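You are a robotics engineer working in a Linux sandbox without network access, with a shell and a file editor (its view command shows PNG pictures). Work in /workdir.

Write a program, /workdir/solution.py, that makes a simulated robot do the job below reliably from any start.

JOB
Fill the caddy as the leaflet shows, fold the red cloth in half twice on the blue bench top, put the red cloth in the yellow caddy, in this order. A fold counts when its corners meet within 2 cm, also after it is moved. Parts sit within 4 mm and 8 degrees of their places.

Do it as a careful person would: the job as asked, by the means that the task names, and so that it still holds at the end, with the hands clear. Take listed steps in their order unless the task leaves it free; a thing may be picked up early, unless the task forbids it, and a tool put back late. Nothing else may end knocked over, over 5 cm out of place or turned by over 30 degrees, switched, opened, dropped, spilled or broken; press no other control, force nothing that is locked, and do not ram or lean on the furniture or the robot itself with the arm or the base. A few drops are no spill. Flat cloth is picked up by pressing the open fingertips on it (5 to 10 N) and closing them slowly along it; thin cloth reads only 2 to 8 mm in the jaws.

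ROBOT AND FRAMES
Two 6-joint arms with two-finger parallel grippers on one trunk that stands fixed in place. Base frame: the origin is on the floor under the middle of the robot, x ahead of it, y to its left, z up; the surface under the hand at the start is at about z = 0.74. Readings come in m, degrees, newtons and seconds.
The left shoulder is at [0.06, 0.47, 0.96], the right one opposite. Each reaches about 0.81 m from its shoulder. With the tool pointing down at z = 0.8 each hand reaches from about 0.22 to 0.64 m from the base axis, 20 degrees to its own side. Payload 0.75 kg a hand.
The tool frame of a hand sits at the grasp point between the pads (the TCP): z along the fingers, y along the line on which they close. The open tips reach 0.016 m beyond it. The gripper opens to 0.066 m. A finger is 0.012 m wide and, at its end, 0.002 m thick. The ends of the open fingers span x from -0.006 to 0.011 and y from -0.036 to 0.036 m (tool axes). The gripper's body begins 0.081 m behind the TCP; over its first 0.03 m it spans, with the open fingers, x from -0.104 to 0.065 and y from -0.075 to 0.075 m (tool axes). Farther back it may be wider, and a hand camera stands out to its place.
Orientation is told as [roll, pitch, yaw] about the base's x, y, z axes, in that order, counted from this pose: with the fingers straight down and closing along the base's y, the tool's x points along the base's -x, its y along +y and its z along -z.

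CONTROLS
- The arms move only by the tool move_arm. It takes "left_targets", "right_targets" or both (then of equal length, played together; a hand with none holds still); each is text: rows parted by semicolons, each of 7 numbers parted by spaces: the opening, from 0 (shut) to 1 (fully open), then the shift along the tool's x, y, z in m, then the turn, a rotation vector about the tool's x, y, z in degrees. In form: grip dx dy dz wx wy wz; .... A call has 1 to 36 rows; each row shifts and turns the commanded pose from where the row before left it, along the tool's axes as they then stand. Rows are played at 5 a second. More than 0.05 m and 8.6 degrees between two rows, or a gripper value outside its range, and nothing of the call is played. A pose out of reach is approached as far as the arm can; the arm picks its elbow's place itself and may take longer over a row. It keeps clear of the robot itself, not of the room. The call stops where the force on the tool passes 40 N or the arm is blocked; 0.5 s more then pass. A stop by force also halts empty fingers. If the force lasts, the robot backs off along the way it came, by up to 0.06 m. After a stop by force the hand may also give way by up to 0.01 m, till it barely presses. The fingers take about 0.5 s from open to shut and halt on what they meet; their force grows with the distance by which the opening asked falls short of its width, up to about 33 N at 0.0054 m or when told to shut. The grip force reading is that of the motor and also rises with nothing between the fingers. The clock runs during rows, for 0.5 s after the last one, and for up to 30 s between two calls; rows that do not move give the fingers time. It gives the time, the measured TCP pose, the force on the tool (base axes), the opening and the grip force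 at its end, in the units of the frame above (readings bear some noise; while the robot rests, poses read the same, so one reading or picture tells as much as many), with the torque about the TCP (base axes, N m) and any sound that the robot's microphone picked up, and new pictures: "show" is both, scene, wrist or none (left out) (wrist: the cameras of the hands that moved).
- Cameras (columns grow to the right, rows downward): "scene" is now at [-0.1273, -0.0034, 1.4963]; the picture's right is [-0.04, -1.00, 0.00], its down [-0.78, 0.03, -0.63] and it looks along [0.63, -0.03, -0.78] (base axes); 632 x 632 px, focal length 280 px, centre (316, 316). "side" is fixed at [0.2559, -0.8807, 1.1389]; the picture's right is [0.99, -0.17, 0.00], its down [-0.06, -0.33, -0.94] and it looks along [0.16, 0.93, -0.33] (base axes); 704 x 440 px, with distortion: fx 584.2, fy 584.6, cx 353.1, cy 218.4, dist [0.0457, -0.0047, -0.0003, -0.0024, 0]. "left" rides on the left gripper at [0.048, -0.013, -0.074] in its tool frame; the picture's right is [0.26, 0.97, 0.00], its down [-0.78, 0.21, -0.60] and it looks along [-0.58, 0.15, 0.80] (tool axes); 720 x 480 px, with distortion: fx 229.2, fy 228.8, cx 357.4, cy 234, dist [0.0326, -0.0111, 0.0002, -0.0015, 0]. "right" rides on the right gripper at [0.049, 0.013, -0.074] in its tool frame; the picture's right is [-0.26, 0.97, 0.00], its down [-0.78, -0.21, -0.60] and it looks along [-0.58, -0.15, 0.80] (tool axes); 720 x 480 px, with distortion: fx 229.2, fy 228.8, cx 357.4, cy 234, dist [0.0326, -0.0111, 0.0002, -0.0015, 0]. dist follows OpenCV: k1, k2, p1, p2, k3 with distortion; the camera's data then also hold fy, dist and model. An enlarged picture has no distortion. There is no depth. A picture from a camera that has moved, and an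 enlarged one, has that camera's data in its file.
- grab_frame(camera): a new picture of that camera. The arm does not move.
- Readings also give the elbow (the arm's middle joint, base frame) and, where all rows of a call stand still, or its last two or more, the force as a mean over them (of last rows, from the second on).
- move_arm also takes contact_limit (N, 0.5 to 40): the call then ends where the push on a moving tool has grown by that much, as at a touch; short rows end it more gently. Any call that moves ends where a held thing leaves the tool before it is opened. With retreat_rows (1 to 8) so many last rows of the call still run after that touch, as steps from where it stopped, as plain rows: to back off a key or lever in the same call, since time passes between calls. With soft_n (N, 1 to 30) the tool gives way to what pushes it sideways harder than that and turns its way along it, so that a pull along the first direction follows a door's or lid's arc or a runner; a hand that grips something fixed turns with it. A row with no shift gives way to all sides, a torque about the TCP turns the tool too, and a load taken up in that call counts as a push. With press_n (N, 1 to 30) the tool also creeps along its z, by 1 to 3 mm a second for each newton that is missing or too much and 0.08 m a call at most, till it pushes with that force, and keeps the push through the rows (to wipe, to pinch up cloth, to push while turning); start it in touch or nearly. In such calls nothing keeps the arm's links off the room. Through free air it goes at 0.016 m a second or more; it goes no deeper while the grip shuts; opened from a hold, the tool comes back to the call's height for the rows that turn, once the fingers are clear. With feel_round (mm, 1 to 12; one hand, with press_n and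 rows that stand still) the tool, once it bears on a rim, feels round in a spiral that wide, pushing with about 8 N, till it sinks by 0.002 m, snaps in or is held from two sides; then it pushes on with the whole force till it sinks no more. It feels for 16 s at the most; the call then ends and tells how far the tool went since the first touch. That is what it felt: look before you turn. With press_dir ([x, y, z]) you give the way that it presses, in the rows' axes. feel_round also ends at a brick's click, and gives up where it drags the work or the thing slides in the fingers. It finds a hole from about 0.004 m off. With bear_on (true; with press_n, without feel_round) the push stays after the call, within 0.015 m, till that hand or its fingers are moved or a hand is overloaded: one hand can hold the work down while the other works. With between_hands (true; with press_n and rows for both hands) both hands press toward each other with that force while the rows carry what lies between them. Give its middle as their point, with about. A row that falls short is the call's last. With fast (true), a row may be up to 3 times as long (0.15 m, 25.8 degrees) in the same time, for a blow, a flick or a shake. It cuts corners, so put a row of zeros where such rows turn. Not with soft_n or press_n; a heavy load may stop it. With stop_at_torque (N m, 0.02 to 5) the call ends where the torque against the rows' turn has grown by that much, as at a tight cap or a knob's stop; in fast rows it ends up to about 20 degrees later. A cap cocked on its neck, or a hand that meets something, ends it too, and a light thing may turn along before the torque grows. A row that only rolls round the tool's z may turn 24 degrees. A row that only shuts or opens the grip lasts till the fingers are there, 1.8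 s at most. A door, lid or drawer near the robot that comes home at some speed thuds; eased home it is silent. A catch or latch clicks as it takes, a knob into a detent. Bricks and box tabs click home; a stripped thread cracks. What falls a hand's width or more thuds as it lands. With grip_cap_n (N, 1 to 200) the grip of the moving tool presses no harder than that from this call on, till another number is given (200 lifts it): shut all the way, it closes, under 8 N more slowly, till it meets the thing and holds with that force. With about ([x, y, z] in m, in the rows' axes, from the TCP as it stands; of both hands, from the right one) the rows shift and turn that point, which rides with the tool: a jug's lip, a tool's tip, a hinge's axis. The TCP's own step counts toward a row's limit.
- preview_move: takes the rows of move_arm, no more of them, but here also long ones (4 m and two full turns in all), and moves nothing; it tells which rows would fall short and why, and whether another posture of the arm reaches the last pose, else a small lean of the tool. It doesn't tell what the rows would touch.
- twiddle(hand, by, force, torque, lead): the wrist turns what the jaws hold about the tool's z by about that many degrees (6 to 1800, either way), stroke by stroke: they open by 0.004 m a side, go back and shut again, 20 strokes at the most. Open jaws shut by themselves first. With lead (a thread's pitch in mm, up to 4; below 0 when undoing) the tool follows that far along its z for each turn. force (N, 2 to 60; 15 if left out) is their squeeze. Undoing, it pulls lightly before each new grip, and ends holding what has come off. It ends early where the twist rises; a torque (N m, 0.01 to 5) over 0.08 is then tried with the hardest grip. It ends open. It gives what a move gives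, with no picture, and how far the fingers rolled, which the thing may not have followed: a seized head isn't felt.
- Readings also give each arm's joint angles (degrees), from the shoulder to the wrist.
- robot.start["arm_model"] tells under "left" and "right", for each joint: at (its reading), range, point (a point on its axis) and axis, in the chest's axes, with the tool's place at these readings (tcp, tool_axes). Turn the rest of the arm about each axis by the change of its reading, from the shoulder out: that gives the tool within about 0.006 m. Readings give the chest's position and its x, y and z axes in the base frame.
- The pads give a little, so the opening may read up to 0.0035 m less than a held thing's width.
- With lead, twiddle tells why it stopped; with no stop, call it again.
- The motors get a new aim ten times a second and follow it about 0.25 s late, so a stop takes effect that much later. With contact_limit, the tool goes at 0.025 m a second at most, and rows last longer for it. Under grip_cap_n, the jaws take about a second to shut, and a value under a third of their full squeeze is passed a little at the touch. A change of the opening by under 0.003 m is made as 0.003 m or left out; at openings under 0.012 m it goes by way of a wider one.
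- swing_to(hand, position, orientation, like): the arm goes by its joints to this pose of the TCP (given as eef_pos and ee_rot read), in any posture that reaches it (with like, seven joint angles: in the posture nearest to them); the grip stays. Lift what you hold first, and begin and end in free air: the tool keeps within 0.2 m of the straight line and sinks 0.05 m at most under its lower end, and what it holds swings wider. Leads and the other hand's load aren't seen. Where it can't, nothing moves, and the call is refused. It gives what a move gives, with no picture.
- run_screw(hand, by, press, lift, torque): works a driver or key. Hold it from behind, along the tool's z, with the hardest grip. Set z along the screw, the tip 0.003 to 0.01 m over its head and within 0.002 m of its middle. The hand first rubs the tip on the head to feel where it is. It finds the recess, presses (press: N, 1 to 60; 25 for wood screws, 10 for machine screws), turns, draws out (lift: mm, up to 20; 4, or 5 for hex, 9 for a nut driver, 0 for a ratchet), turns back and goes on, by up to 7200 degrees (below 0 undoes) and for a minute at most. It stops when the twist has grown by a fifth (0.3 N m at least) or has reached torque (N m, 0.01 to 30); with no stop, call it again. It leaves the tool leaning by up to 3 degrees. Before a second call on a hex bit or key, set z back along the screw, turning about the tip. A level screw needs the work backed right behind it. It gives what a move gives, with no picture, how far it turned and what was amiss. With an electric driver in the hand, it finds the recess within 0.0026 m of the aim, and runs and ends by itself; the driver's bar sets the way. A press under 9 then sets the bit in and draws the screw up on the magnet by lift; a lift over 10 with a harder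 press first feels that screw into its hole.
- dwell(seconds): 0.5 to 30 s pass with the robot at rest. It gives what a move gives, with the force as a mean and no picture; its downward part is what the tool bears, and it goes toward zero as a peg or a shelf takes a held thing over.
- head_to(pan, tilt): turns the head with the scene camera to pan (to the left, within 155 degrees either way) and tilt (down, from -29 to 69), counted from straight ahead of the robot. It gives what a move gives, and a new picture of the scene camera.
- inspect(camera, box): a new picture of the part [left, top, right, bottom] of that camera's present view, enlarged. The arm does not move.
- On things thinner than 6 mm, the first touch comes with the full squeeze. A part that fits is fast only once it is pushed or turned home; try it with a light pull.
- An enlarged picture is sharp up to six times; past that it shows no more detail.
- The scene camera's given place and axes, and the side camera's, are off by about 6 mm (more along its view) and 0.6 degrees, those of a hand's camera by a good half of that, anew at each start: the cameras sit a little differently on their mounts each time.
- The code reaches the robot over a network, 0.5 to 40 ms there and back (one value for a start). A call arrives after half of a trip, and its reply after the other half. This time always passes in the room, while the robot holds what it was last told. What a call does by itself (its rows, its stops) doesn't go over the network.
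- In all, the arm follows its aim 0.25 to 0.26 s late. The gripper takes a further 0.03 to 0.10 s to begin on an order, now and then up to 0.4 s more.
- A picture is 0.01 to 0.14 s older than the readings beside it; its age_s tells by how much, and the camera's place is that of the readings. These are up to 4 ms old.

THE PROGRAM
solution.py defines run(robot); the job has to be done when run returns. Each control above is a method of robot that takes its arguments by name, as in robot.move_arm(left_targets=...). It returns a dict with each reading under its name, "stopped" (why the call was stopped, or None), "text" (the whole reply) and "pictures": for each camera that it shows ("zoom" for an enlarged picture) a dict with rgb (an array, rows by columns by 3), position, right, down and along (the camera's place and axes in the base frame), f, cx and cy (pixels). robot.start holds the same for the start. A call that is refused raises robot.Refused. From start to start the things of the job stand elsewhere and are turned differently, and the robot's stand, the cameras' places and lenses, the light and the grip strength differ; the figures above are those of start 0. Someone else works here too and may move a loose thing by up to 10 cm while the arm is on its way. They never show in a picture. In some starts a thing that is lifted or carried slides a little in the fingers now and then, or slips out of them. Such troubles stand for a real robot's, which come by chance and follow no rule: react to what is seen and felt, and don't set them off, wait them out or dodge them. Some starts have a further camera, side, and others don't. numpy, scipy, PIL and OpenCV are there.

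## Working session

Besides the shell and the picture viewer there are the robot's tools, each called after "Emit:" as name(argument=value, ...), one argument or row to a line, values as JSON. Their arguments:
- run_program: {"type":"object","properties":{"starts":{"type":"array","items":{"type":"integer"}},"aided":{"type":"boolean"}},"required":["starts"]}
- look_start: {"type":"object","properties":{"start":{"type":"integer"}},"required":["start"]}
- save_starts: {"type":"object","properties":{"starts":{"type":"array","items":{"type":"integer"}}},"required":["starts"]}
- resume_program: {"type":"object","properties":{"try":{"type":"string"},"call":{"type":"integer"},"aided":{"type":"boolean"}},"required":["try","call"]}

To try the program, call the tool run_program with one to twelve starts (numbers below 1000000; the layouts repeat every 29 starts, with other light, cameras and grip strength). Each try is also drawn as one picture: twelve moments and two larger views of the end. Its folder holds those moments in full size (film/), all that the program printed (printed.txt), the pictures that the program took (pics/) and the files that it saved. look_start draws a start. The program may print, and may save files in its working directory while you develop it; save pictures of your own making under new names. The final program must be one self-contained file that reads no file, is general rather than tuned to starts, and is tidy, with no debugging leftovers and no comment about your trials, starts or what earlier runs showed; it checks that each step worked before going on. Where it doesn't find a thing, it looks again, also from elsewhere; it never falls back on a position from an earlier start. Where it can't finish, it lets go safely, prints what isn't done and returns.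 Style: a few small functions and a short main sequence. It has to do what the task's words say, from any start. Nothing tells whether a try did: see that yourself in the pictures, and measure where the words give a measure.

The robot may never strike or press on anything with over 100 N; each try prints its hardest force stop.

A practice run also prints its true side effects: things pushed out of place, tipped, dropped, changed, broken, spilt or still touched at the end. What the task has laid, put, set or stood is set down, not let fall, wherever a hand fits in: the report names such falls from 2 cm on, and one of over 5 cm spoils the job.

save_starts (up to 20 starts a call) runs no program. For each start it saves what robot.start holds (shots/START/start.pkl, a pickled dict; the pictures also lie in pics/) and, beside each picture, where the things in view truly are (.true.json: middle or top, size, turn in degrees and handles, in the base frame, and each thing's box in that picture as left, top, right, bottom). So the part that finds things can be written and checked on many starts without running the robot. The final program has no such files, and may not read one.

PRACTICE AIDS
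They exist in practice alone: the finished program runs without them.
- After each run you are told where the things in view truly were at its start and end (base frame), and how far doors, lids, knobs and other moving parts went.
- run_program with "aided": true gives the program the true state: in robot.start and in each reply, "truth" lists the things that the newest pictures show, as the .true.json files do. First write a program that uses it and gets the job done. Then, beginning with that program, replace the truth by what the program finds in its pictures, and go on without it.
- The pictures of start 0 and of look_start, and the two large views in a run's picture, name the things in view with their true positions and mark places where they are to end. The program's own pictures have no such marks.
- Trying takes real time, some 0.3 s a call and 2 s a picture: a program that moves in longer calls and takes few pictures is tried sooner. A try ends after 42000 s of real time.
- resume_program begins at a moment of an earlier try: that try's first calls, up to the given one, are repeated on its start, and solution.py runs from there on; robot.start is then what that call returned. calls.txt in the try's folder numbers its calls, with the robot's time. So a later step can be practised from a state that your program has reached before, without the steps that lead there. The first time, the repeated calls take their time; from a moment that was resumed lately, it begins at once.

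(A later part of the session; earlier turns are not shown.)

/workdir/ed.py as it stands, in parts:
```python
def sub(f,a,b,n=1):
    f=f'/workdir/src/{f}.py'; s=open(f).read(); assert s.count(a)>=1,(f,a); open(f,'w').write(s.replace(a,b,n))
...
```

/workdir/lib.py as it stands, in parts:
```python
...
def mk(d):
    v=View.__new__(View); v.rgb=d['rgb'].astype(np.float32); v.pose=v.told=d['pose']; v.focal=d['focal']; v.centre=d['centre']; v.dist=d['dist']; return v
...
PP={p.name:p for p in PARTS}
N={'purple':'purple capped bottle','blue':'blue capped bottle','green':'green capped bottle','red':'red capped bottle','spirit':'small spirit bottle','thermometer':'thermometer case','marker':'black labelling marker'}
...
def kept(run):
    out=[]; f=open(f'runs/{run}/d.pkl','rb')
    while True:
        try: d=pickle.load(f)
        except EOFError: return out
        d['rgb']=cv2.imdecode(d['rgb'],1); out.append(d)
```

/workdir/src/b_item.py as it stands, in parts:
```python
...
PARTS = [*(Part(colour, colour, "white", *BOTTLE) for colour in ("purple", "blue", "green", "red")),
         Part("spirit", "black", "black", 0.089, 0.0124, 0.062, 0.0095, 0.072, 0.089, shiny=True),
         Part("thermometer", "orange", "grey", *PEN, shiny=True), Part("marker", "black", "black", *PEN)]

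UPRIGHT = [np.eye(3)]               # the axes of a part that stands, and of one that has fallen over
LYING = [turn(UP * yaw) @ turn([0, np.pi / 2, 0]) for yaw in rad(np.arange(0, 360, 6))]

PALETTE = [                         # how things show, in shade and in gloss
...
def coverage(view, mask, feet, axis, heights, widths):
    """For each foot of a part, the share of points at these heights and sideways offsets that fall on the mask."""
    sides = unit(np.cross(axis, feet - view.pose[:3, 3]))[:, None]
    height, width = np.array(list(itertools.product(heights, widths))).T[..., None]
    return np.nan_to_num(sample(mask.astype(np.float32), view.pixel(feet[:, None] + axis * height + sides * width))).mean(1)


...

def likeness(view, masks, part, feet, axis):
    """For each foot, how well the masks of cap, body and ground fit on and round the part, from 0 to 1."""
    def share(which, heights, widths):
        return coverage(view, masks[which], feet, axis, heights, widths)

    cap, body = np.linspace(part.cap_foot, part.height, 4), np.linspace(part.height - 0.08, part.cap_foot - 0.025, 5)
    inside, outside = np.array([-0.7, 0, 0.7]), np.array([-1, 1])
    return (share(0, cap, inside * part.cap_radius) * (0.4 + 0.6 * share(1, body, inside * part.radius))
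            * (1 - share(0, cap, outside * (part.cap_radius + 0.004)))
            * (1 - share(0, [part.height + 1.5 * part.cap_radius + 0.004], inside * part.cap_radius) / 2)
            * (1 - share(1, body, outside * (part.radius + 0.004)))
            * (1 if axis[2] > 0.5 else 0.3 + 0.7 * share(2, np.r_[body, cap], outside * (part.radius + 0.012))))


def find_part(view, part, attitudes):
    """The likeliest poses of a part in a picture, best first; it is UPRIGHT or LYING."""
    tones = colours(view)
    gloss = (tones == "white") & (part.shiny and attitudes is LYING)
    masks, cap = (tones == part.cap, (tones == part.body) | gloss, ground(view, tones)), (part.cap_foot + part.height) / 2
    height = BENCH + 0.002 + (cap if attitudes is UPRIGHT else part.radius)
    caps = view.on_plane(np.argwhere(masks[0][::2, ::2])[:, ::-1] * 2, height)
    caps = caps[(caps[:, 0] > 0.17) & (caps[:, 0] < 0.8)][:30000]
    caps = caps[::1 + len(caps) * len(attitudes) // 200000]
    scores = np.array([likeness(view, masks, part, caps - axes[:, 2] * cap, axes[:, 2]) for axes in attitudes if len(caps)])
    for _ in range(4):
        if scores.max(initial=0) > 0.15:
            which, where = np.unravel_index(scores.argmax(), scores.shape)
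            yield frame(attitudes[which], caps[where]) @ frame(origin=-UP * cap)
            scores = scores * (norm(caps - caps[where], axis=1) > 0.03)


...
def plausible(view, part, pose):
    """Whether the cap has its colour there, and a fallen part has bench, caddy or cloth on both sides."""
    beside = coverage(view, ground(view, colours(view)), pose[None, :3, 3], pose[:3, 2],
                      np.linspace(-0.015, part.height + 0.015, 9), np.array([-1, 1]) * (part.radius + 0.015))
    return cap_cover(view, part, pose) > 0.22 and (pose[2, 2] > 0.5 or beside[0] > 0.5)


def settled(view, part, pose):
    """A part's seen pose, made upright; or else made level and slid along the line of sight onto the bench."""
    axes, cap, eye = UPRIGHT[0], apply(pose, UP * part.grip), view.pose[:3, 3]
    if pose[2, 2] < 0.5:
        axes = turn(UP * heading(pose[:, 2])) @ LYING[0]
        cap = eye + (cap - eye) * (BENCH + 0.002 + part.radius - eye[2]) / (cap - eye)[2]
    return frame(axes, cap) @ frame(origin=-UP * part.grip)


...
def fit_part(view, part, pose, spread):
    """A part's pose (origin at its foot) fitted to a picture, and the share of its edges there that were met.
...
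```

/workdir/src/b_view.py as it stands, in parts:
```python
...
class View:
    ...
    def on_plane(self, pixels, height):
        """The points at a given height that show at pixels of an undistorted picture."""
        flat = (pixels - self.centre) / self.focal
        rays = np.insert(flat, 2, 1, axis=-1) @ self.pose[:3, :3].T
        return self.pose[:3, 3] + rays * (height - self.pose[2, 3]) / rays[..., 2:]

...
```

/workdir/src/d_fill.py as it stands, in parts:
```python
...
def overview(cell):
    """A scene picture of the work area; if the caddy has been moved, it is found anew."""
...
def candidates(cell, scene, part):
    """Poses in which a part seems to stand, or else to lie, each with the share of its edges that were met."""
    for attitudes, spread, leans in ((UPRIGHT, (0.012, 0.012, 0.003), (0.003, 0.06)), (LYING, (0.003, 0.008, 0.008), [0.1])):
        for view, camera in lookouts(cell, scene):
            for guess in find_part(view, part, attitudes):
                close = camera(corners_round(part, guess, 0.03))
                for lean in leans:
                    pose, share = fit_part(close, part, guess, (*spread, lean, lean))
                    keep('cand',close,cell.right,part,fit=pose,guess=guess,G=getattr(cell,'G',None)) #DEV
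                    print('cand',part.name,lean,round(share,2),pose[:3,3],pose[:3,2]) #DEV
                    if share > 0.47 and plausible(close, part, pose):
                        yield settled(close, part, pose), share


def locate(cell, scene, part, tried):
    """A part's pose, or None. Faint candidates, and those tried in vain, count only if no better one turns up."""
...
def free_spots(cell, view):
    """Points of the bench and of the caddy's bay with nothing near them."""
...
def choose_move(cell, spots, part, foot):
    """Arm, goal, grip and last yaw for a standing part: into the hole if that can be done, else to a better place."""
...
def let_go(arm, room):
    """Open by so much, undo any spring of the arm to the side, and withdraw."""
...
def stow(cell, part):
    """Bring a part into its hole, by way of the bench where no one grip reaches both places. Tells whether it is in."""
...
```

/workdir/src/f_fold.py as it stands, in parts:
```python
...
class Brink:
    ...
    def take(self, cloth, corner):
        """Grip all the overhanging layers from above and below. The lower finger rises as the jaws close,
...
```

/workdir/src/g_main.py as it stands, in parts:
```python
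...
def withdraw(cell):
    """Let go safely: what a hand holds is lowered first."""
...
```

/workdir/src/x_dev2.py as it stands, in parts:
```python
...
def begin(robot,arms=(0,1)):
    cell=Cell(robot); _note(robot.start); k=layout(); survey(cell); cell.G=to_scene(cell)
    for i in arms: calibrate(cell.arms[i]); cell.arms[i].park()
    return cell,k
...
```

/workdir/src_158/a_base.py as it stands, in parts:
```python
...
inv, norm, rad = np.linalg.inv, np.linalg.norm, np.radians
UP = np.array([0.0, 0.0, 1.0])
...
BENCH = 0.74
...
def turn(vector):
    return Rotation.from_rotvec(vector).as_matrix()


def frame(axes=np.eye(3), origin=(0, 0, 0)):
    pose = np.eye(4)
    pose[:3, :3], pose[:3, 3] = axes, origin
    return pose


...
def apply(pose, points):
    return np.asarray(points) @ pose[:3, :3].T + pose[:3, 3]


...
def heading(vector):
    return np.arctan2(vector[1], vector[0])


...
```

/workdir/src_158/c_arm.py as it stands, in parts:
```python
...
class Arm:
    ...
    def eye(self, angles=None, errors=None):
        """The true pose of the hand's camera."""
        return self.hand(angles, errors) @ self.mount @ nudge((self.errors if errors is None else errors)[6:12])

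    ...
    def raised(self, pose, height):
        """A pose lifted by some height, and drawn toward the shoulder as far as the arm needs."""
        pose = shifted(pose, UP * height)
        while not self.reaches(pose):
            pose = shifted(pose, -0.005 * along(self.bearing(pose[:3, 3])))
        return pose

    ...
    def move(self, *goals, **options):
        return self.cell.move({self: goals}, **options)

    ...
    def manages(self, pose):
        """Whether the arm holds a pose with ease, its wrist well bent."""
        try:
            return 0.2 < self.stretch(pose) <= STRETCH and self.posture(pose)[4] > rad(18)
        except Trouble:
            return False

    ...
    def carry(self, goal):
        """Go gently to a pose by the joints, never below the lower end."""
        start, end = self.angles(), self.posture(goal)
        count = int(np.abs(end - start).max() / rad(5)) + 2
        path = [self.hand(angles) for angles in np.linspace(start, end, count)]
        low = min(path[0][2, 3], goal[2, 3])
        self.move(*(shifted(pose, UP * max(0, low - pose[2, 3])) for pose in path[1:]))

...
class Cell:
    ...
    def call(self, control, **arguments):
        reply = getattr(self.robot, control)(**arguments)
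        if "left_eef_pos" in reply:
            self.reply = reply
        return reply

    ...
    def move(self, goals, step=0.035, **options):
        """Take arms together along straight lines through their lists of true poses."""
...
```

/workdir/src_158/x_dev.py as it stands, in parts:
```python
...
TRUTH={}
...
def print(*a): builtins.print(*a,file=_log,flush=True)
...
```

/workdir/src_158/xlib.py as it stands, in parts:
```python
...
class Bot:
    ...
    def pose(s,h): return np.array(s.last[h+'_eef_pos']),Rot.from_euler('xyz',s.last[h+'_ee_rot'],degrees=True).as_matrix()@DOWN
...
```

View /workdir/mont.png

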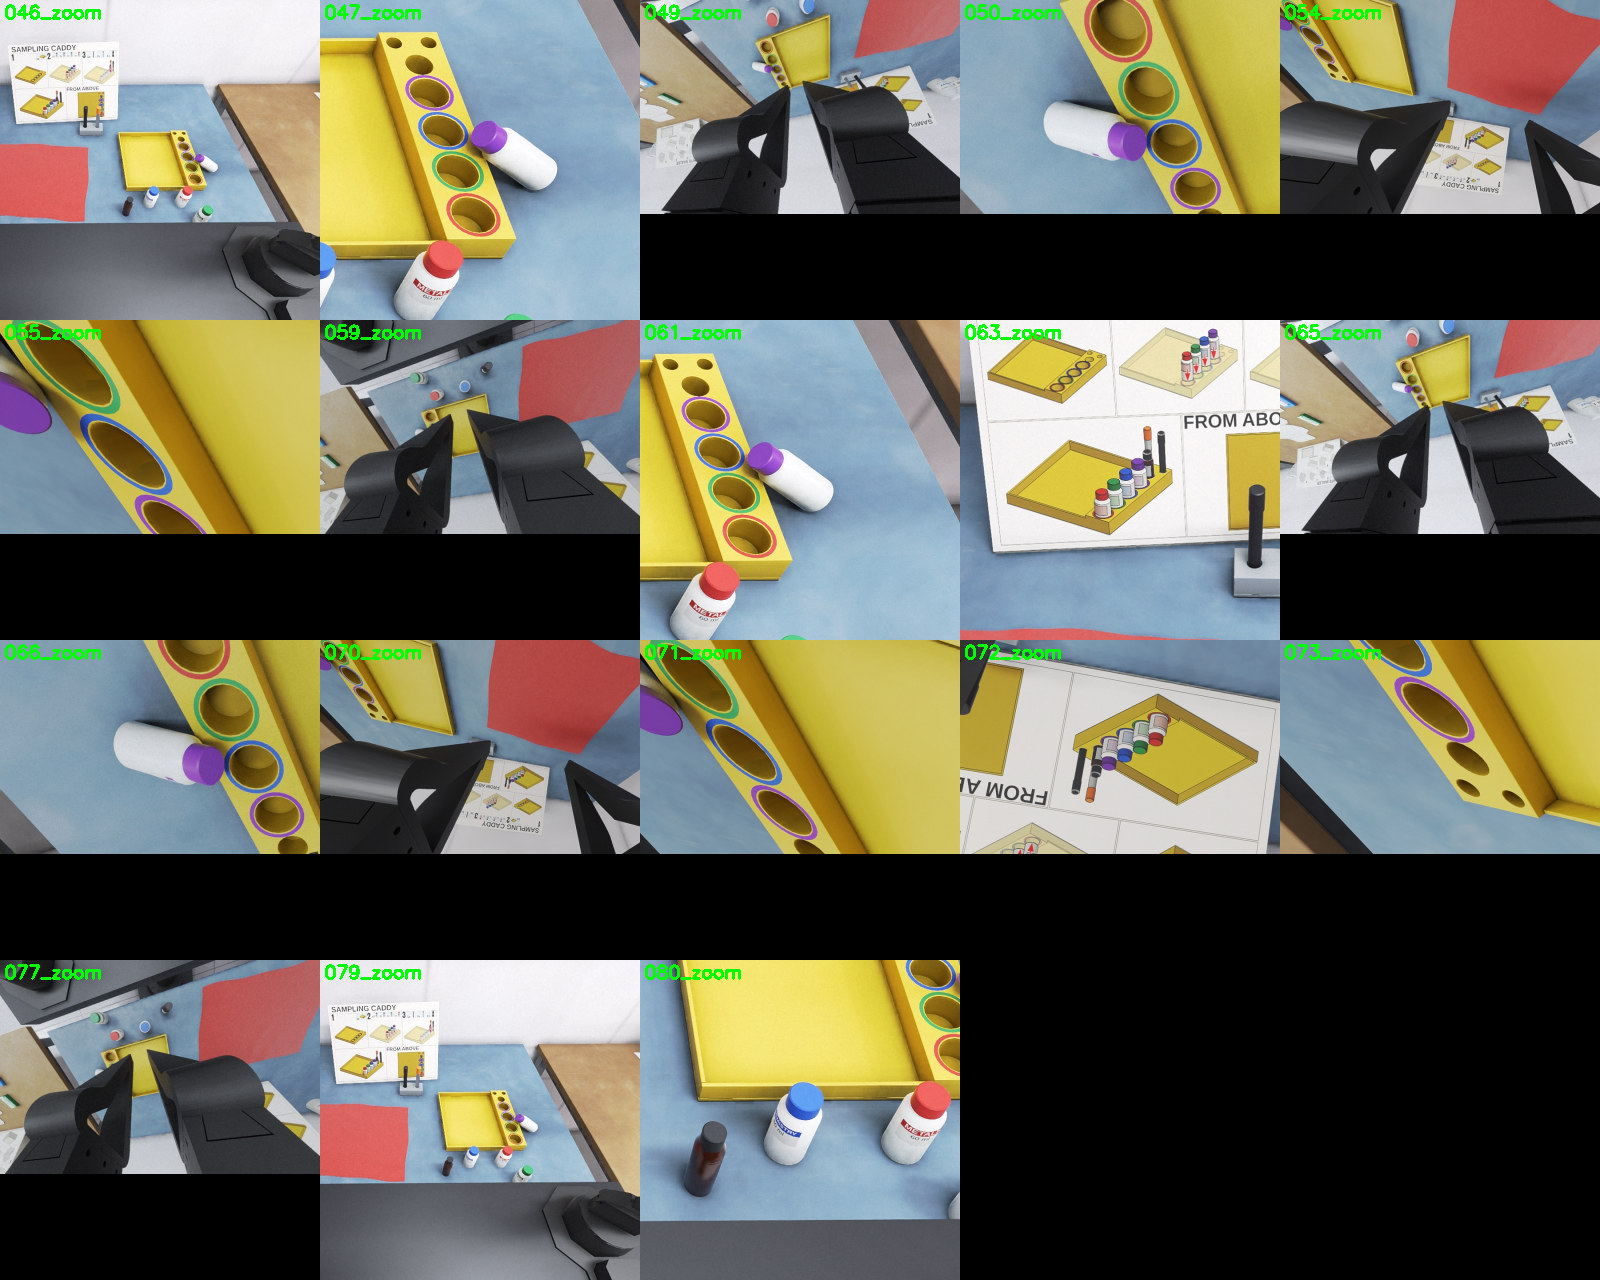

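```bash
cd /workdir && cp -r src src_169 && cat src/o2.py; cat mk.sh; cat ed.py; cat t127.py | head -30; grep -n "0\.5" src/b_item.py src/d_fill.py | grep "\[2" 
```

```text
def topple(cell,part,rng):
    view=overview(cell); spots,pose=free_spots(cell,view),locate(cell,view,part,[])
    arm,goal,grip,yaw=choose_move(cell,spots,part,pose[:3,3])
    spot=pose[:3,3] if part.height<.1 else goal[:3,3] if not np.allclose(goal,seat(cell.caddy,part)) else min(spots,key=lambda s:norm(s-pose[:3,3]))
    take(arm,part,pose,grip)
    for _ in range(3000):
        if _>300: spot=spots[rng.integers(len(spots))]
        goal=frame(turn(along(rng.uniform(0,6.3))*rad(22))@turn(UP*rng.uniform(-3,3)),spot+UP*(part.radius*.6+.006))
        if arm.manages(goal@inv(arm.held)) and (goal@inv(arm.held))[0,3]-.1*(goal@inv(arm.held))[0,2]>.28: break
    arm.carry(arm.raised(goal@inv(arm.held),.12)); arm.move(goal@inv(arm.held),step=.02); let_go(arm,.035); cell.call('dwell',seconds=2)
    overview(cell); print('TOPPLED',part.name,TRUTH[N[part.name]]['centre'],TRUTH[N[part.name]]['tilt'])
@guarded
def run(robot):
    cell,k=begin(robot); rng=np.random.default_rng(k+100)
    for part in PARTS[:4]: stow(cell,part)
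    for part in PARTS[4:]:
        try: topple(cell,part,rng); save(cell,part.name); print('DONE' if stow(cell,part) else 'FAILED',part.name)
        except Trouble as e: print('FAILED',e); withdraw(cell)
#!/bin/bash
cd /workdir; cat src/a_base.py src/b_view.py src/b_item.py src/c_arm.py $(for f in "$@"; do echo src/$f.py; done) > solution.py; python3 -m py_compile solution.py; date
def sub(f,a,b,n=1):
    f=f'/workdir/src/{f}.py'; s=open(f).read(); assert s.count(a)>=1,(f,a); open(f,'w').write(s.replace(a,b,n))
def cut(f,a,b,new):
    f=f'/workdir/src/{f}.py'; s=open(f).read(); i=s.index(a); j=s.index(b,i+1) if b else len(s); open(f,'w').write(s[:i]+new+s[j:])
import glob,re,sys,collections,numpy as np
H=collections.defaultdict(collections.Counter); D=collections.defaultdict(list)
for r in sys.argv[1:]:
  for d in sorted(glob.glob(f'runs/{r}_*')):
    L=open(d+'/log.txt').read().split('\n')
    for i,l in enumerate(L):
        if l.startswith('plan'): plan=l; i0=i
        if l.startswith(('eased','plumb')): 
            e=np.array(re.findall(r'\[(.*?)\]',l)[1].split(),float)
            if l[0]=='e': e0=e
        if l.startswith('stood'):
            t=int(l.split()[-1][:-1]); k='PLAIN' in plan; H[k][t]+=1; D[k].append((np.hypot(*e0[:2]),np.hypot(*e[:2]),t))
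        if l.startswith('after') and int(l.split()[1])>20: print(d,plan,*['\n   '+m[:150] for m in L[i0+1:i+1] if not m.startswith('  low') or L.index(m,i0)>i-16])
        if l.startswith('TROUBLE'): print(d,l[:100])
for k in H: print(k,sorted(H[k].items()),np.mean(D[k],0).round(2),np.corrcoef(np.array(D[k]).T)[2].round(2))
src/b_item.py:56:            * (1 if axis[2] > 0.5 else 0.3 + 0.7 * share(2, np.r_[body, cap], outside * (part.radius + 0.012))))
src/b_item.py:86:    return cap_cover(view, part, pose) > 0.22 and (pose[2, 2] > 0.5 or beside[0] > 0.5)
src/b_item.py:92:    if pose[2, 2] < 0.5:
src/b_item.py:163:                  for guess in find_part(view, part, UPRIGHT if pose[2, 2] > 0.5 else LYING)]
src/d_fill.py:95:        share -= 0.13 * sum(norm((pose - other)[:3, 3]) < 0.03 and abs(pose - other)[2, 2] < 0.5 for other in tried)
src/d_fill.py:359:    arm, goal, grip, yaw = (choose_move(cell, spots, part, pose[:3, 3]) if pose[2, 2] > 0.5 else
```

```bash
cd /workdir && cat src/x_dev.py | head -70; cat lib.py | head -40; sed -n 1,60p src/b_view.py
```

```text
import pickle
np.set_printoptions(precision=3,suppress=True,linewidth=170)
TRUTH={}
import builtins
_log=open('log.txt','w')
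def print(*a): builtins.print(*a,file=_log,flush=True)
_call=Cell.call
def _note(r):
    for t in r.get('truth') or []: TRUTH[t['name']+('T' if 'top' in t else '')]=t
def _spy(self,control,**a):
    r=_call(self,control,**a); _note(r)
    if r.get('stopped'): print('STOP',r['time_s'],r['stopped'][:90],[(r[s+'_eef_pos'],r[s+'_force']) for s in ('left','right') if s+' hand' in r['stopped']])
    extra=[l for l in r['text'].split('\n') if not l.startswith(('left_','right_','time_s','chest','head pan','truth','left joints','right joints','stopped','stops so')) and l.strip()]
    if extra and control in ('move_arm','swing_to'): print('TEXT',r.get('time_s'),' | '.join(extra)[:260])
    return r
Cell.call=_spy
U=np.repeat([1e3,57.3],3)
LAYS=np.array([[0.455, -0.2, 0.384, 0.258], [0.51, -0.227, 0.398, 0.266], [0.509, -0.284, 0.399, 0.239], [0.534, -0.249, 0.385, 0.236], [0.44, -0.045, 0.404, 0.432], [0.511, -0.257, 0.401, 0.272], [0.56, -0.494, 0.455, 0.02], [0.455, -0.35, 0.384, 0.06], [0.557, -0.21, 0.459, 0.298], [0.496, -0.358, 0.41, 0.104], [0.455, -0.2, 0.41, 0.204], [0.471, -0.299, 0.384, 0.208], [0.474, -0.45, 0.415, 0.072], [0.505, -0.15, 0.447, 0.284], [0.455, -0.3, 0.387, 0.146], [0.487, -0.394, 0.405, 0.165], [0.507, -0.344, 0.383, 0.118], [0.455, -0.2, 0.415, 0.232], [0.51, -0.259, 0.407, 0.264], [0.481, -0.324, 0.418, 0.088], [0.539, -0.256, 0.397, 0.171], [0.447, -0.406, 0.377, 0.079], [0.526, -0.317, 0.388, 0.114], [0.48, -0.354, 0.385, 0.134], [0.483, -0.216, 0.386, 0.219], [0.455, -0.2, 0.403, 0.221], [0.473, -0.22, 0.414, 0.266], [0.488, -0.237, 0.413, 0.227], [0.565, -0.34, 0.419, 0.154]])
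def layout():
    return int(np.argmin(norm(LAYS-[*TRUTH['yellow caddy']['centre'][:2],*TRUTH['red cloth']['centre'][:2]],axis=1)))
def say(arm,tag='',goal=None):
    H=arm.hand()
    print(tag,arm.side[0],'t',arm.cell.reply['time_s'],H[:3,3],'' if goal is None else (gap(goal,H)*U).round(1),'F',arm.reading('force'),'gap',arm.reading('finger_gap'),arm.reading('gripper_force'))
def to_scene(cell):
    t=TRUTH['yellow caddy']; return cell.caddy@inv(frame(turn(UP*rad(t['yaw'])),(*t['centre'][:2],BENCH)))
def cloth_old(cell,tag='',pic=True):
    if not hasattr(cell,'cbox'):
        m=np.array(TRUTH['red cloth']['centre']); cell.cbox=m+np.array([[-.2,.25,0],[.2,-.25,0],[.2,.25,.12],[-.2,-.25,0]])
    if pic: cell.scene(cell.cbox)
    t=TRUTH['red cloth']; c=apply(cell.G,t['own_corners'])
    print(tag,'cloth',(c-[0,0,.74]).__mul__(1000).round().astype(int).tolist(),t['top_z'],t.get('lies_open')); return c

def guarded(f):
    def run(robot):
        try: f(robot)
        except Exception:
            import traceback; print(traceback.format_exc()[-700:])
    return run
N={'purple':'purple capped bottle','blue':'blue capped bottle','green':'green capped bottle','red':'red capped bottle','spirit':'small spirit bottle','thermometer':'thermometer case','marker':'black labelling marker'}
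D=[]
def keep(tag,v,arm,part,**more):
    D.append(dict(tag=tag,k=part.name,rgb=cv2.imencode('.png',v.rgb.astype(np.uint8))[1],pose=v.pose,focal=v.focal,centre=v.centre,dist=v.dist,hand=arm.hand(),truth=dict(TRUTH.get(N[part.name],{})),caddy=arm.cell.caddy,**more))
    pickle.dump(D[-1],open('d.pkl','ab'))
def err(cell,part,pose):
    t=TRUTH.get(N[part.name])
    if not t: return ''
    return ((apply(pose,UP*part.height/2)-apply(cell.G,t['centre']))*1e3).round(1),round((np.degrees(heading(pose[:,0])-heading(cell.G[:,0]))-t['yaw']+90+180)%360-180),t['tilt']
def again(robot):
    """pop the next queued experiment and rebuild the cell of its try"""
    import os,types
    jobs=eval(open('/workdir/queue.txt').read())
    here=np.array(robot.start['left_joint angles']); t=robot.start['time_s']
    for i,(name,kw) in enumerate(jobs):
        if not any(abs(float(l.split()[1])-t)<.11 and 'swing_to' in l for l in open(f'/workdir/runs/{name}/calls.txt') if l[0].isdigit()): continue
        try: os.close(os.open(f'/workdir/q/{i}',os.O_CREAT|os.O_EXCL)); break
        except FileExistsError: pass
    print('JOB',i,name,kw)
    s=pickle.load(open(f"/workdir/runs/{kw.pop('state',name)}/{kw.pop('file','state')}.pkl","rb"))
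    first=s.get('start') or pickle.load(open(f"/workdir/shots/{name.split('start')[1]}/start.pkl",'rb'))
    cell=Cell(types.SimpleNamespace(start=first)); cell.robot,cell.reply,cell.first,cell.more=robot,robot.start,first,s.get('more',{}); _note(first)
    cell.home=cell.more.get('home'); cell.caddy,cell.G,cell.scene_error=s['caddy'],s['G'],s['se']
    for a,e in zip(cell.arms,s['errors']): a.errors,a.doubt,a.aim,a.leaning=e; a.grip=.45
    cell.lenses['scene']=View(cell.call('head_to',pan=s.get('pan',0),tilt=50)['pictures']['scene'])
    return cell,kw
import sys,pickle,glob,json,time
sys.path.insert(0,'/workdir')
exec(open('/workdir/src/a_base.py').read()+open('/workdir/src/b_view.py').read()+open('/workdir/src/b_item.py').read())
from tr import *
np.set_printoptions(precision=2,suppress=True,linewidth=170)
def load(png):
    p=json.load(open(png[:-4]+'.json')); p={k:(np.array(v) if isinstance(v,list) else v) for k,v in p.items()}
    p['rgb']=cv2.imread(png)[...,::-1]; return p
def mk(d):
    v=View.__new__(View); v.rgb=d['rgb'].astype(np.float32); v.pose=v.told=d['pose']; v.focal=d['focal']; v.centre=d['centre']; v.dist=d['dist']; return v
def draw(im,px,col=(255,0,0)):
    for p in px.reshape(-1,2):
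        if np.isfinite(p).all(): cv2.circle(im,(int(p[0]*16),int(p[1]*16)),14,col,-1,cv2.LINE_AA,4)
def sheet(ims,cols,f='v/a.png'):
    h=max(i.shape[0] for i in ims); w=max(i.shape[1] for i in ims); W=np.zeros((h*-(-len(ims)//cols),w*cols,3),np.uint8)
    for j,i in enumerate(ims): W[j//cols*h:j//cols*h+i.shape[0],j%cols*w:j%cols*w+i.shape[1]]=i
    cv2.imwrite(f,W[...,::-1])
PP={p.name:p for p in PARTS}
N={'purple':'purple capped bottle','blue':'blue capped bottle','green':'green capped bottle','red':'red capped bottle','spirit':'small spirit bottle','thermometer':'thermometer case','marker':'black labelling marker'}
def scene_of(s,key='all'):
    d=pickle.load(open(f'runs/004_start{s}/d.pkl','rb')); v=View(d[key]); T=d['T']; t=T['yellow caddy']
    C=frame(turn(UP*rad(t['yaw'])),(*t['centre'][:2],BENCH)); v.pose=fit_caddy(v,C,(.01,.02),(20,14,8,5,3,3))[0]; return v,T,C
S4=(1,2,3,4,6,8,13,15,17,21,23,28)

def kept(run):
    out=[]; f=open(f'runs/{run}/d.pkl','rb')
    while True:
        try: d=pickle.load(f)
        except EOFError: return out
        d['rgb']=cv2.imdecode(d['rgb'],1); out.append(d)
# ---------------------------------------------------------------- pictures

MOUNT_SPREAD = np.array([0.0025, 0.0025, 0.0035, 0.004, 0.004, 0.004])   # how far a hand's camera may sit off its place


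class View:
    """A picture with its camera's pose and lens."""

    def __init__(self, picture):
        axes = np.c_[picture["right"], picture["down"], picture["along"]]
        self.rgb = cv2.GaussianBlur(picture["rgb"].astype(np.float32), (0, 0), 0.8)
        self.told = frame(Rotation.from_matrix(axes).as_matrix(), picture["position"])
        self.pose = self.told
        self.focal = np.array([picture["f"], picture.get("fy", picture["f"])])
        self.centre = np.array([picture["cx"], picture["cy"]]) - 0.5
        self.dist = np.array(picture.get("dist", np.zeros(5)), float)

    def pixel(self, points, pose=None):
        """Where points of the base frame show; those behind the camera fall outside."""
        local = apply(inv(self.pose if pose is None else pose), points)
        x, y = (np.clip(local[..., i] / np.maximum(local[..., 2], 1e-4), -2.2, 2.2) for i in (0, 1))
        k1, k2, p1, p2, k3 = self.dist
        r = np.minimum(x * x + y * y, 4)
        return self.centre + self.focal * np.stack(
            [x * k + 2 * p1 * x * y + p2 * (r + 2 * x * x), y * k + p1 * (r + 2 * y * y) + 2 * p2 * x * y], -1)

    def on_plane(self, pixels, height):
        """The points at a given height that show at pixels of an undistorted picture."""
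        flat = (pixels - self.centre) / self.focal
        rays = np.insert(flat, 2, 1, axis=-1) @ self.pose[:3, :3].T
        return self.pose[:3, 3] + rays * (height - self.pose[2, 3]) / rays[..., 2:]

    def outline(self, mask, height):
        """The outline of the mask's largest patch, taken to lie at a given height."""
        mask = cv2.morphologyEx(mask.astype(np.uint8), cv2.MORPH_CLOSE, np.ones((3, 3)))
        patches = cv2.findContours(mask, cv2.RETR_EXTERNAL, cv2.CHAIN_APPROX_NONE)[0]
        if not patches:
            raise Trouble("nothing of that colour is in view")
        return self.on_plane(max(patches, key=cv2.contourArea)[:, 0], height)

    def blank(self, image, points):
        """Clear the part of an image that the points span."""
        return cv2.fillConvexPoly(image, cv2.convexHull(self.pixel(points).astype(np.int32)), 0)

    def box(self, points):
        """The part of the picture that holds the points."""
        pixels, size = self.pixel(points), np.array(self.rgb.shape[1::-1])
        low, high = np.clip(pixels.min(0), 0, size), np.clip(pixels.max(0), 0, size)
        half = size / 2 * np.clip(((high - low) / size).max(), 1 / 6, 1)
        middle = np.clip((low + high) / 2, half, size - half)
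        return [int(round(v)) for v in np.r_[middle - half, middle + half]]


def sample(image, pixels):
    pixels = pixels.astype(np.float32)
    return cv2.remap(image, pixels[..., 0], pixels[..., 1], cv2.INTER_LINEAR, borderValue=(np.nan,) * 4)


def yellowness(rgb):
```

```bash
cd /workdir && python3 - <<'E'
from ed import *
sub('b_item','''UPRIGHT = [np.eye(3)]               # the axes of a part that stands, and of one that has fallen over
LYING = [turn(UP * yaw) @ turn([0, np.pi / 2, 0]) for yaw in rad(np.arange(0, 360, 6))]
''','''UPRIGHT = [np.eye(3)]               # the axes of a part that stands, that has fallen flat, and that has fallen against something
LYING, LEANING = ([turn(UP * yaw) @ turn([0, lean, 0]) for yaw in rad(np.arange(0, 360, 6))] for lean in rad([90, 63]))
''')
sub('b_item','''def likeness(view, masks, part, feet, axis):
    """For each foot, how well the masks of cap, body and ground fit on and round the part, from 0 to 1."""
    def share(which, heights, widths):
        return coverage(view, masks[which], feet, axis, heights, widths)
''','''def stands(pose):
    return pose[2, 2] > 0.85


def axis_height(part, axes, length):
    """The height of a part's axis at some length from its foot, which rests on the bench."""
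    return BENCH + 0.002 + length * axes[2, 2] + part.radius * norm(axes[:2, 2])


def likeness(view, masks, part, feet, axes):
    """For each foot, how well the masks of cap, body and ground fit on and round the part, from 0 to 1."""
    def share(which, heights, widths):
        return coverage(view, masks[which], feet, axes[:, 2], heights, widths)
''')
sub('b_item','(1 if axis[2] > 0.5 else','(1 if stands(axes) else')
sub('b_item','it is UPRIGHT or LYING."""','it is UPRIGHT, LYING or LEANING."""')
sub('b_item','attitudes is LYING)','attitudes is not UPRIGHT)')
sub('b_item','''    height = BENCH + 0.002 + (cap if attitudes is UPRIGHT else part.radius)
    caps = view.on_plane(np.argwhere(masks[0][::2, ::2])[:, ::-1] * 2, height)
''','''    caps = view.on_plane(np.argwhere(masks[0][::2, ::2])[:, ::-1] * 2, axis_height(part, attitudes[0], cap))
''')
sub('b_item','caps - axes[:, 2] * cap, axes[:, 2])','caps - axes[:, 2] * cap, axes)')
sub('b_item','(pose[2, 2] > 0.5 or beside','(stands(pose) or beside')
sub('b_item','''made upright; or else made level and slid along the line of sight onto the bench."""''','''made upright or level if it nearly is; a fallen one is slid along the line of sight onto the bench."""''')
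sub('b_item','''    if pose[2, 2] < 0.5:
        axes = turn(UP * heading(pose[:, 2])) @ LYING[0]
        cap = eye + (cap - eye) * (BENCH + 0.002 + part.radius - eye[2]) / (cap - eye)[2]
''','''    if not stands(pose):
        axes = turn(UP * heading(pose[:, 2])) @ turn([0, np.arccos(pose[2, 2] * (pose[2, 2] > 0.2)), 0])
        cap = eye + (cap - eye) * (axis_height(part, axes, part.grip) - eye[2]) / (cap - eye)[2]
''')
sub('b_item','UPRIGHT if pose[2, 2] > 0.5 else LYING','UPRIGHT if stands(pose) else LEANING if pose[2, 2] > 0.2 else LYING')
sub('d_fill','if pose[2, 2] > 0.5 else','if stands(pose) else')
sub('d_fill','abs(pose - other)[2, 2] < 0.5','abs(pose - other)[2, 2] < 0.2')
sub('d_fill','''seems to stand, or else to lie, each with the share of its edges that were met."""
    for attitudes, spread, leans in ((UPRIGHT, (0.012, 0.012, 0.003), (0.003, 0.06)), (LYING, (0.003, 0.008, 0.008), [0.1])):
''','''seems to stand, or else to lie or lean, each with the share of its edges that were met."""
    for attitudes, spread, leans in ((UPRIGHT, (0.012, 0.012, 0.003), (0.003, 0.06)), (LYING, (0.003, 0.008, 0.008), [0.1]),
                                     (LEANING, (0.012, 0.008, 0.008), [0.2])):
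''')
E
cat > src/o4.py <<'E'
def topple(cell,part,rng):
    view=overview(cell); spots,pose=free_spots(cell,view),locate(cell,view,part,[])
    arm,goal,grip,yaw=choose_move(cell,spots,part,pose[:3,3])
    take(arm,part,pose,grip)
    for _ in range(6000):
        spot=spots[rng.integers(len(spots))]; q=apply(inv(cell.caddy),spot); i=np.argmax(np.abs(q[:2])); out=abs(q[i])-.127
        if not (.035<out<.06 if part.height<.1 else .05<out<.1) or abs(q[1-i])>.1: continue
        way=-cell.caddy[:3,i]*np.sign(q[i])
        goal=frame(turn(np.cross(UP,way)*rad(27))@turn(UP*rng.uniform(-3,3)),spot+UP*(part.radius*.6+.004))
        if arm.manages(goal@inv(arm.held)) and (goal@inv(arm.held))[0,3]-.1*(goal@inv(arm.held))[0,2]>.24: break
    arm.carry(arm.raised(goal@inv(arm.held),.12)); arm.move(goal@inv(arm.held),step=.02); let_go(arm,.035); cell.call('dwell',seconds=2)
    overview(cell); print('TOPPLED',part.name,_,TRUTH[N[part.name]]['centre'],TRUTH[N[part.name]]['tilt'])
@guarded
def run(robot):
    cell,k=begin(robot); rng=np.random.default_rng(k+100)
    for part in PARTS:
        try:
            if part.name in('purple','red','spirit','thermometer','marker'): topple(cell,part,rng)
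            print('DONE' if stow(cell,part) else 'FAILED',part.name)
        except Trouble as e: print('FAILED',e); withdraw(cell)
E
./mk.sh d_fill e_haul f_fold x_dev x_dev2 g_main o4
cat > t136.py <<'E'
from lib import *
K=kept('168_start420'); part=PP['purple']
for d in K:
    if d['tag']=='cand' and d['k']=='purple' and d['truth']['tilt']>20:
        v=mk(d)
        for g in list(find_part(v,part,LEANING))[:1]:
            p,s=fit_part(v,part,g,(.012,.008,.008,.2,.2)); q=settled(v,part,p)
            print(v.pose[:3,3],round(s,2),plausible(v,part,p),np.degrees(np.arccos(q[2,2])).round(),d['truth']['tilt'],(apply(q,UP*part.height/2)-apply(d['G'],d['truth']['centre']))*1e3)
E
python3 t136.py | head -12
```

```text
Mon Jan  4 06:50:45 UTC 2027
[-0.13 -0.    1.51] 0.97 True 54.0 54 [-2.38  2.29  3.26]
[-0.13 -0.    1.51] 0.97 True 54.0 54 [-2.38  2.29  3.26]
[ 0.24 -0.29  1.16] 0.92 True 54.0 54 [ 0.08 -1.22  3.31]
[ 0.24 -0.29  1.16] 0.92 True 54.0 54 [ 0.08 -1.22  3.31]
[0.23 0.05 1.17] 0.18 True 51.0 54 [18.09 73.3   4.46]
[0.23 0.05 1.17] 0.18 True 51.0 54 [18.09 73.3   4.46]
[-0.13 -0.    1.51] 0.99 True 54.0 54 [-2.42  2.21  3.23]
[-0.13 -0.    1.51] 0.49 False 52.0 54 [311.12 540.69   4.25]
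[ 0.24 -0.29  1.16] 0.93 True 54.0 54 [ 0.43 -1.36  3.28]
[0.23 0.06 1.17] 0.21 True 55.0 54 [20.35 75.28  3.05]
[0.23 0.06 1.17] 0.54 False 53.0 54 [326.69 542.84   3.71]
[0.23 0.06 1.17] 0.54 False 55.0 54 [71.39 68.75  2.91]
```

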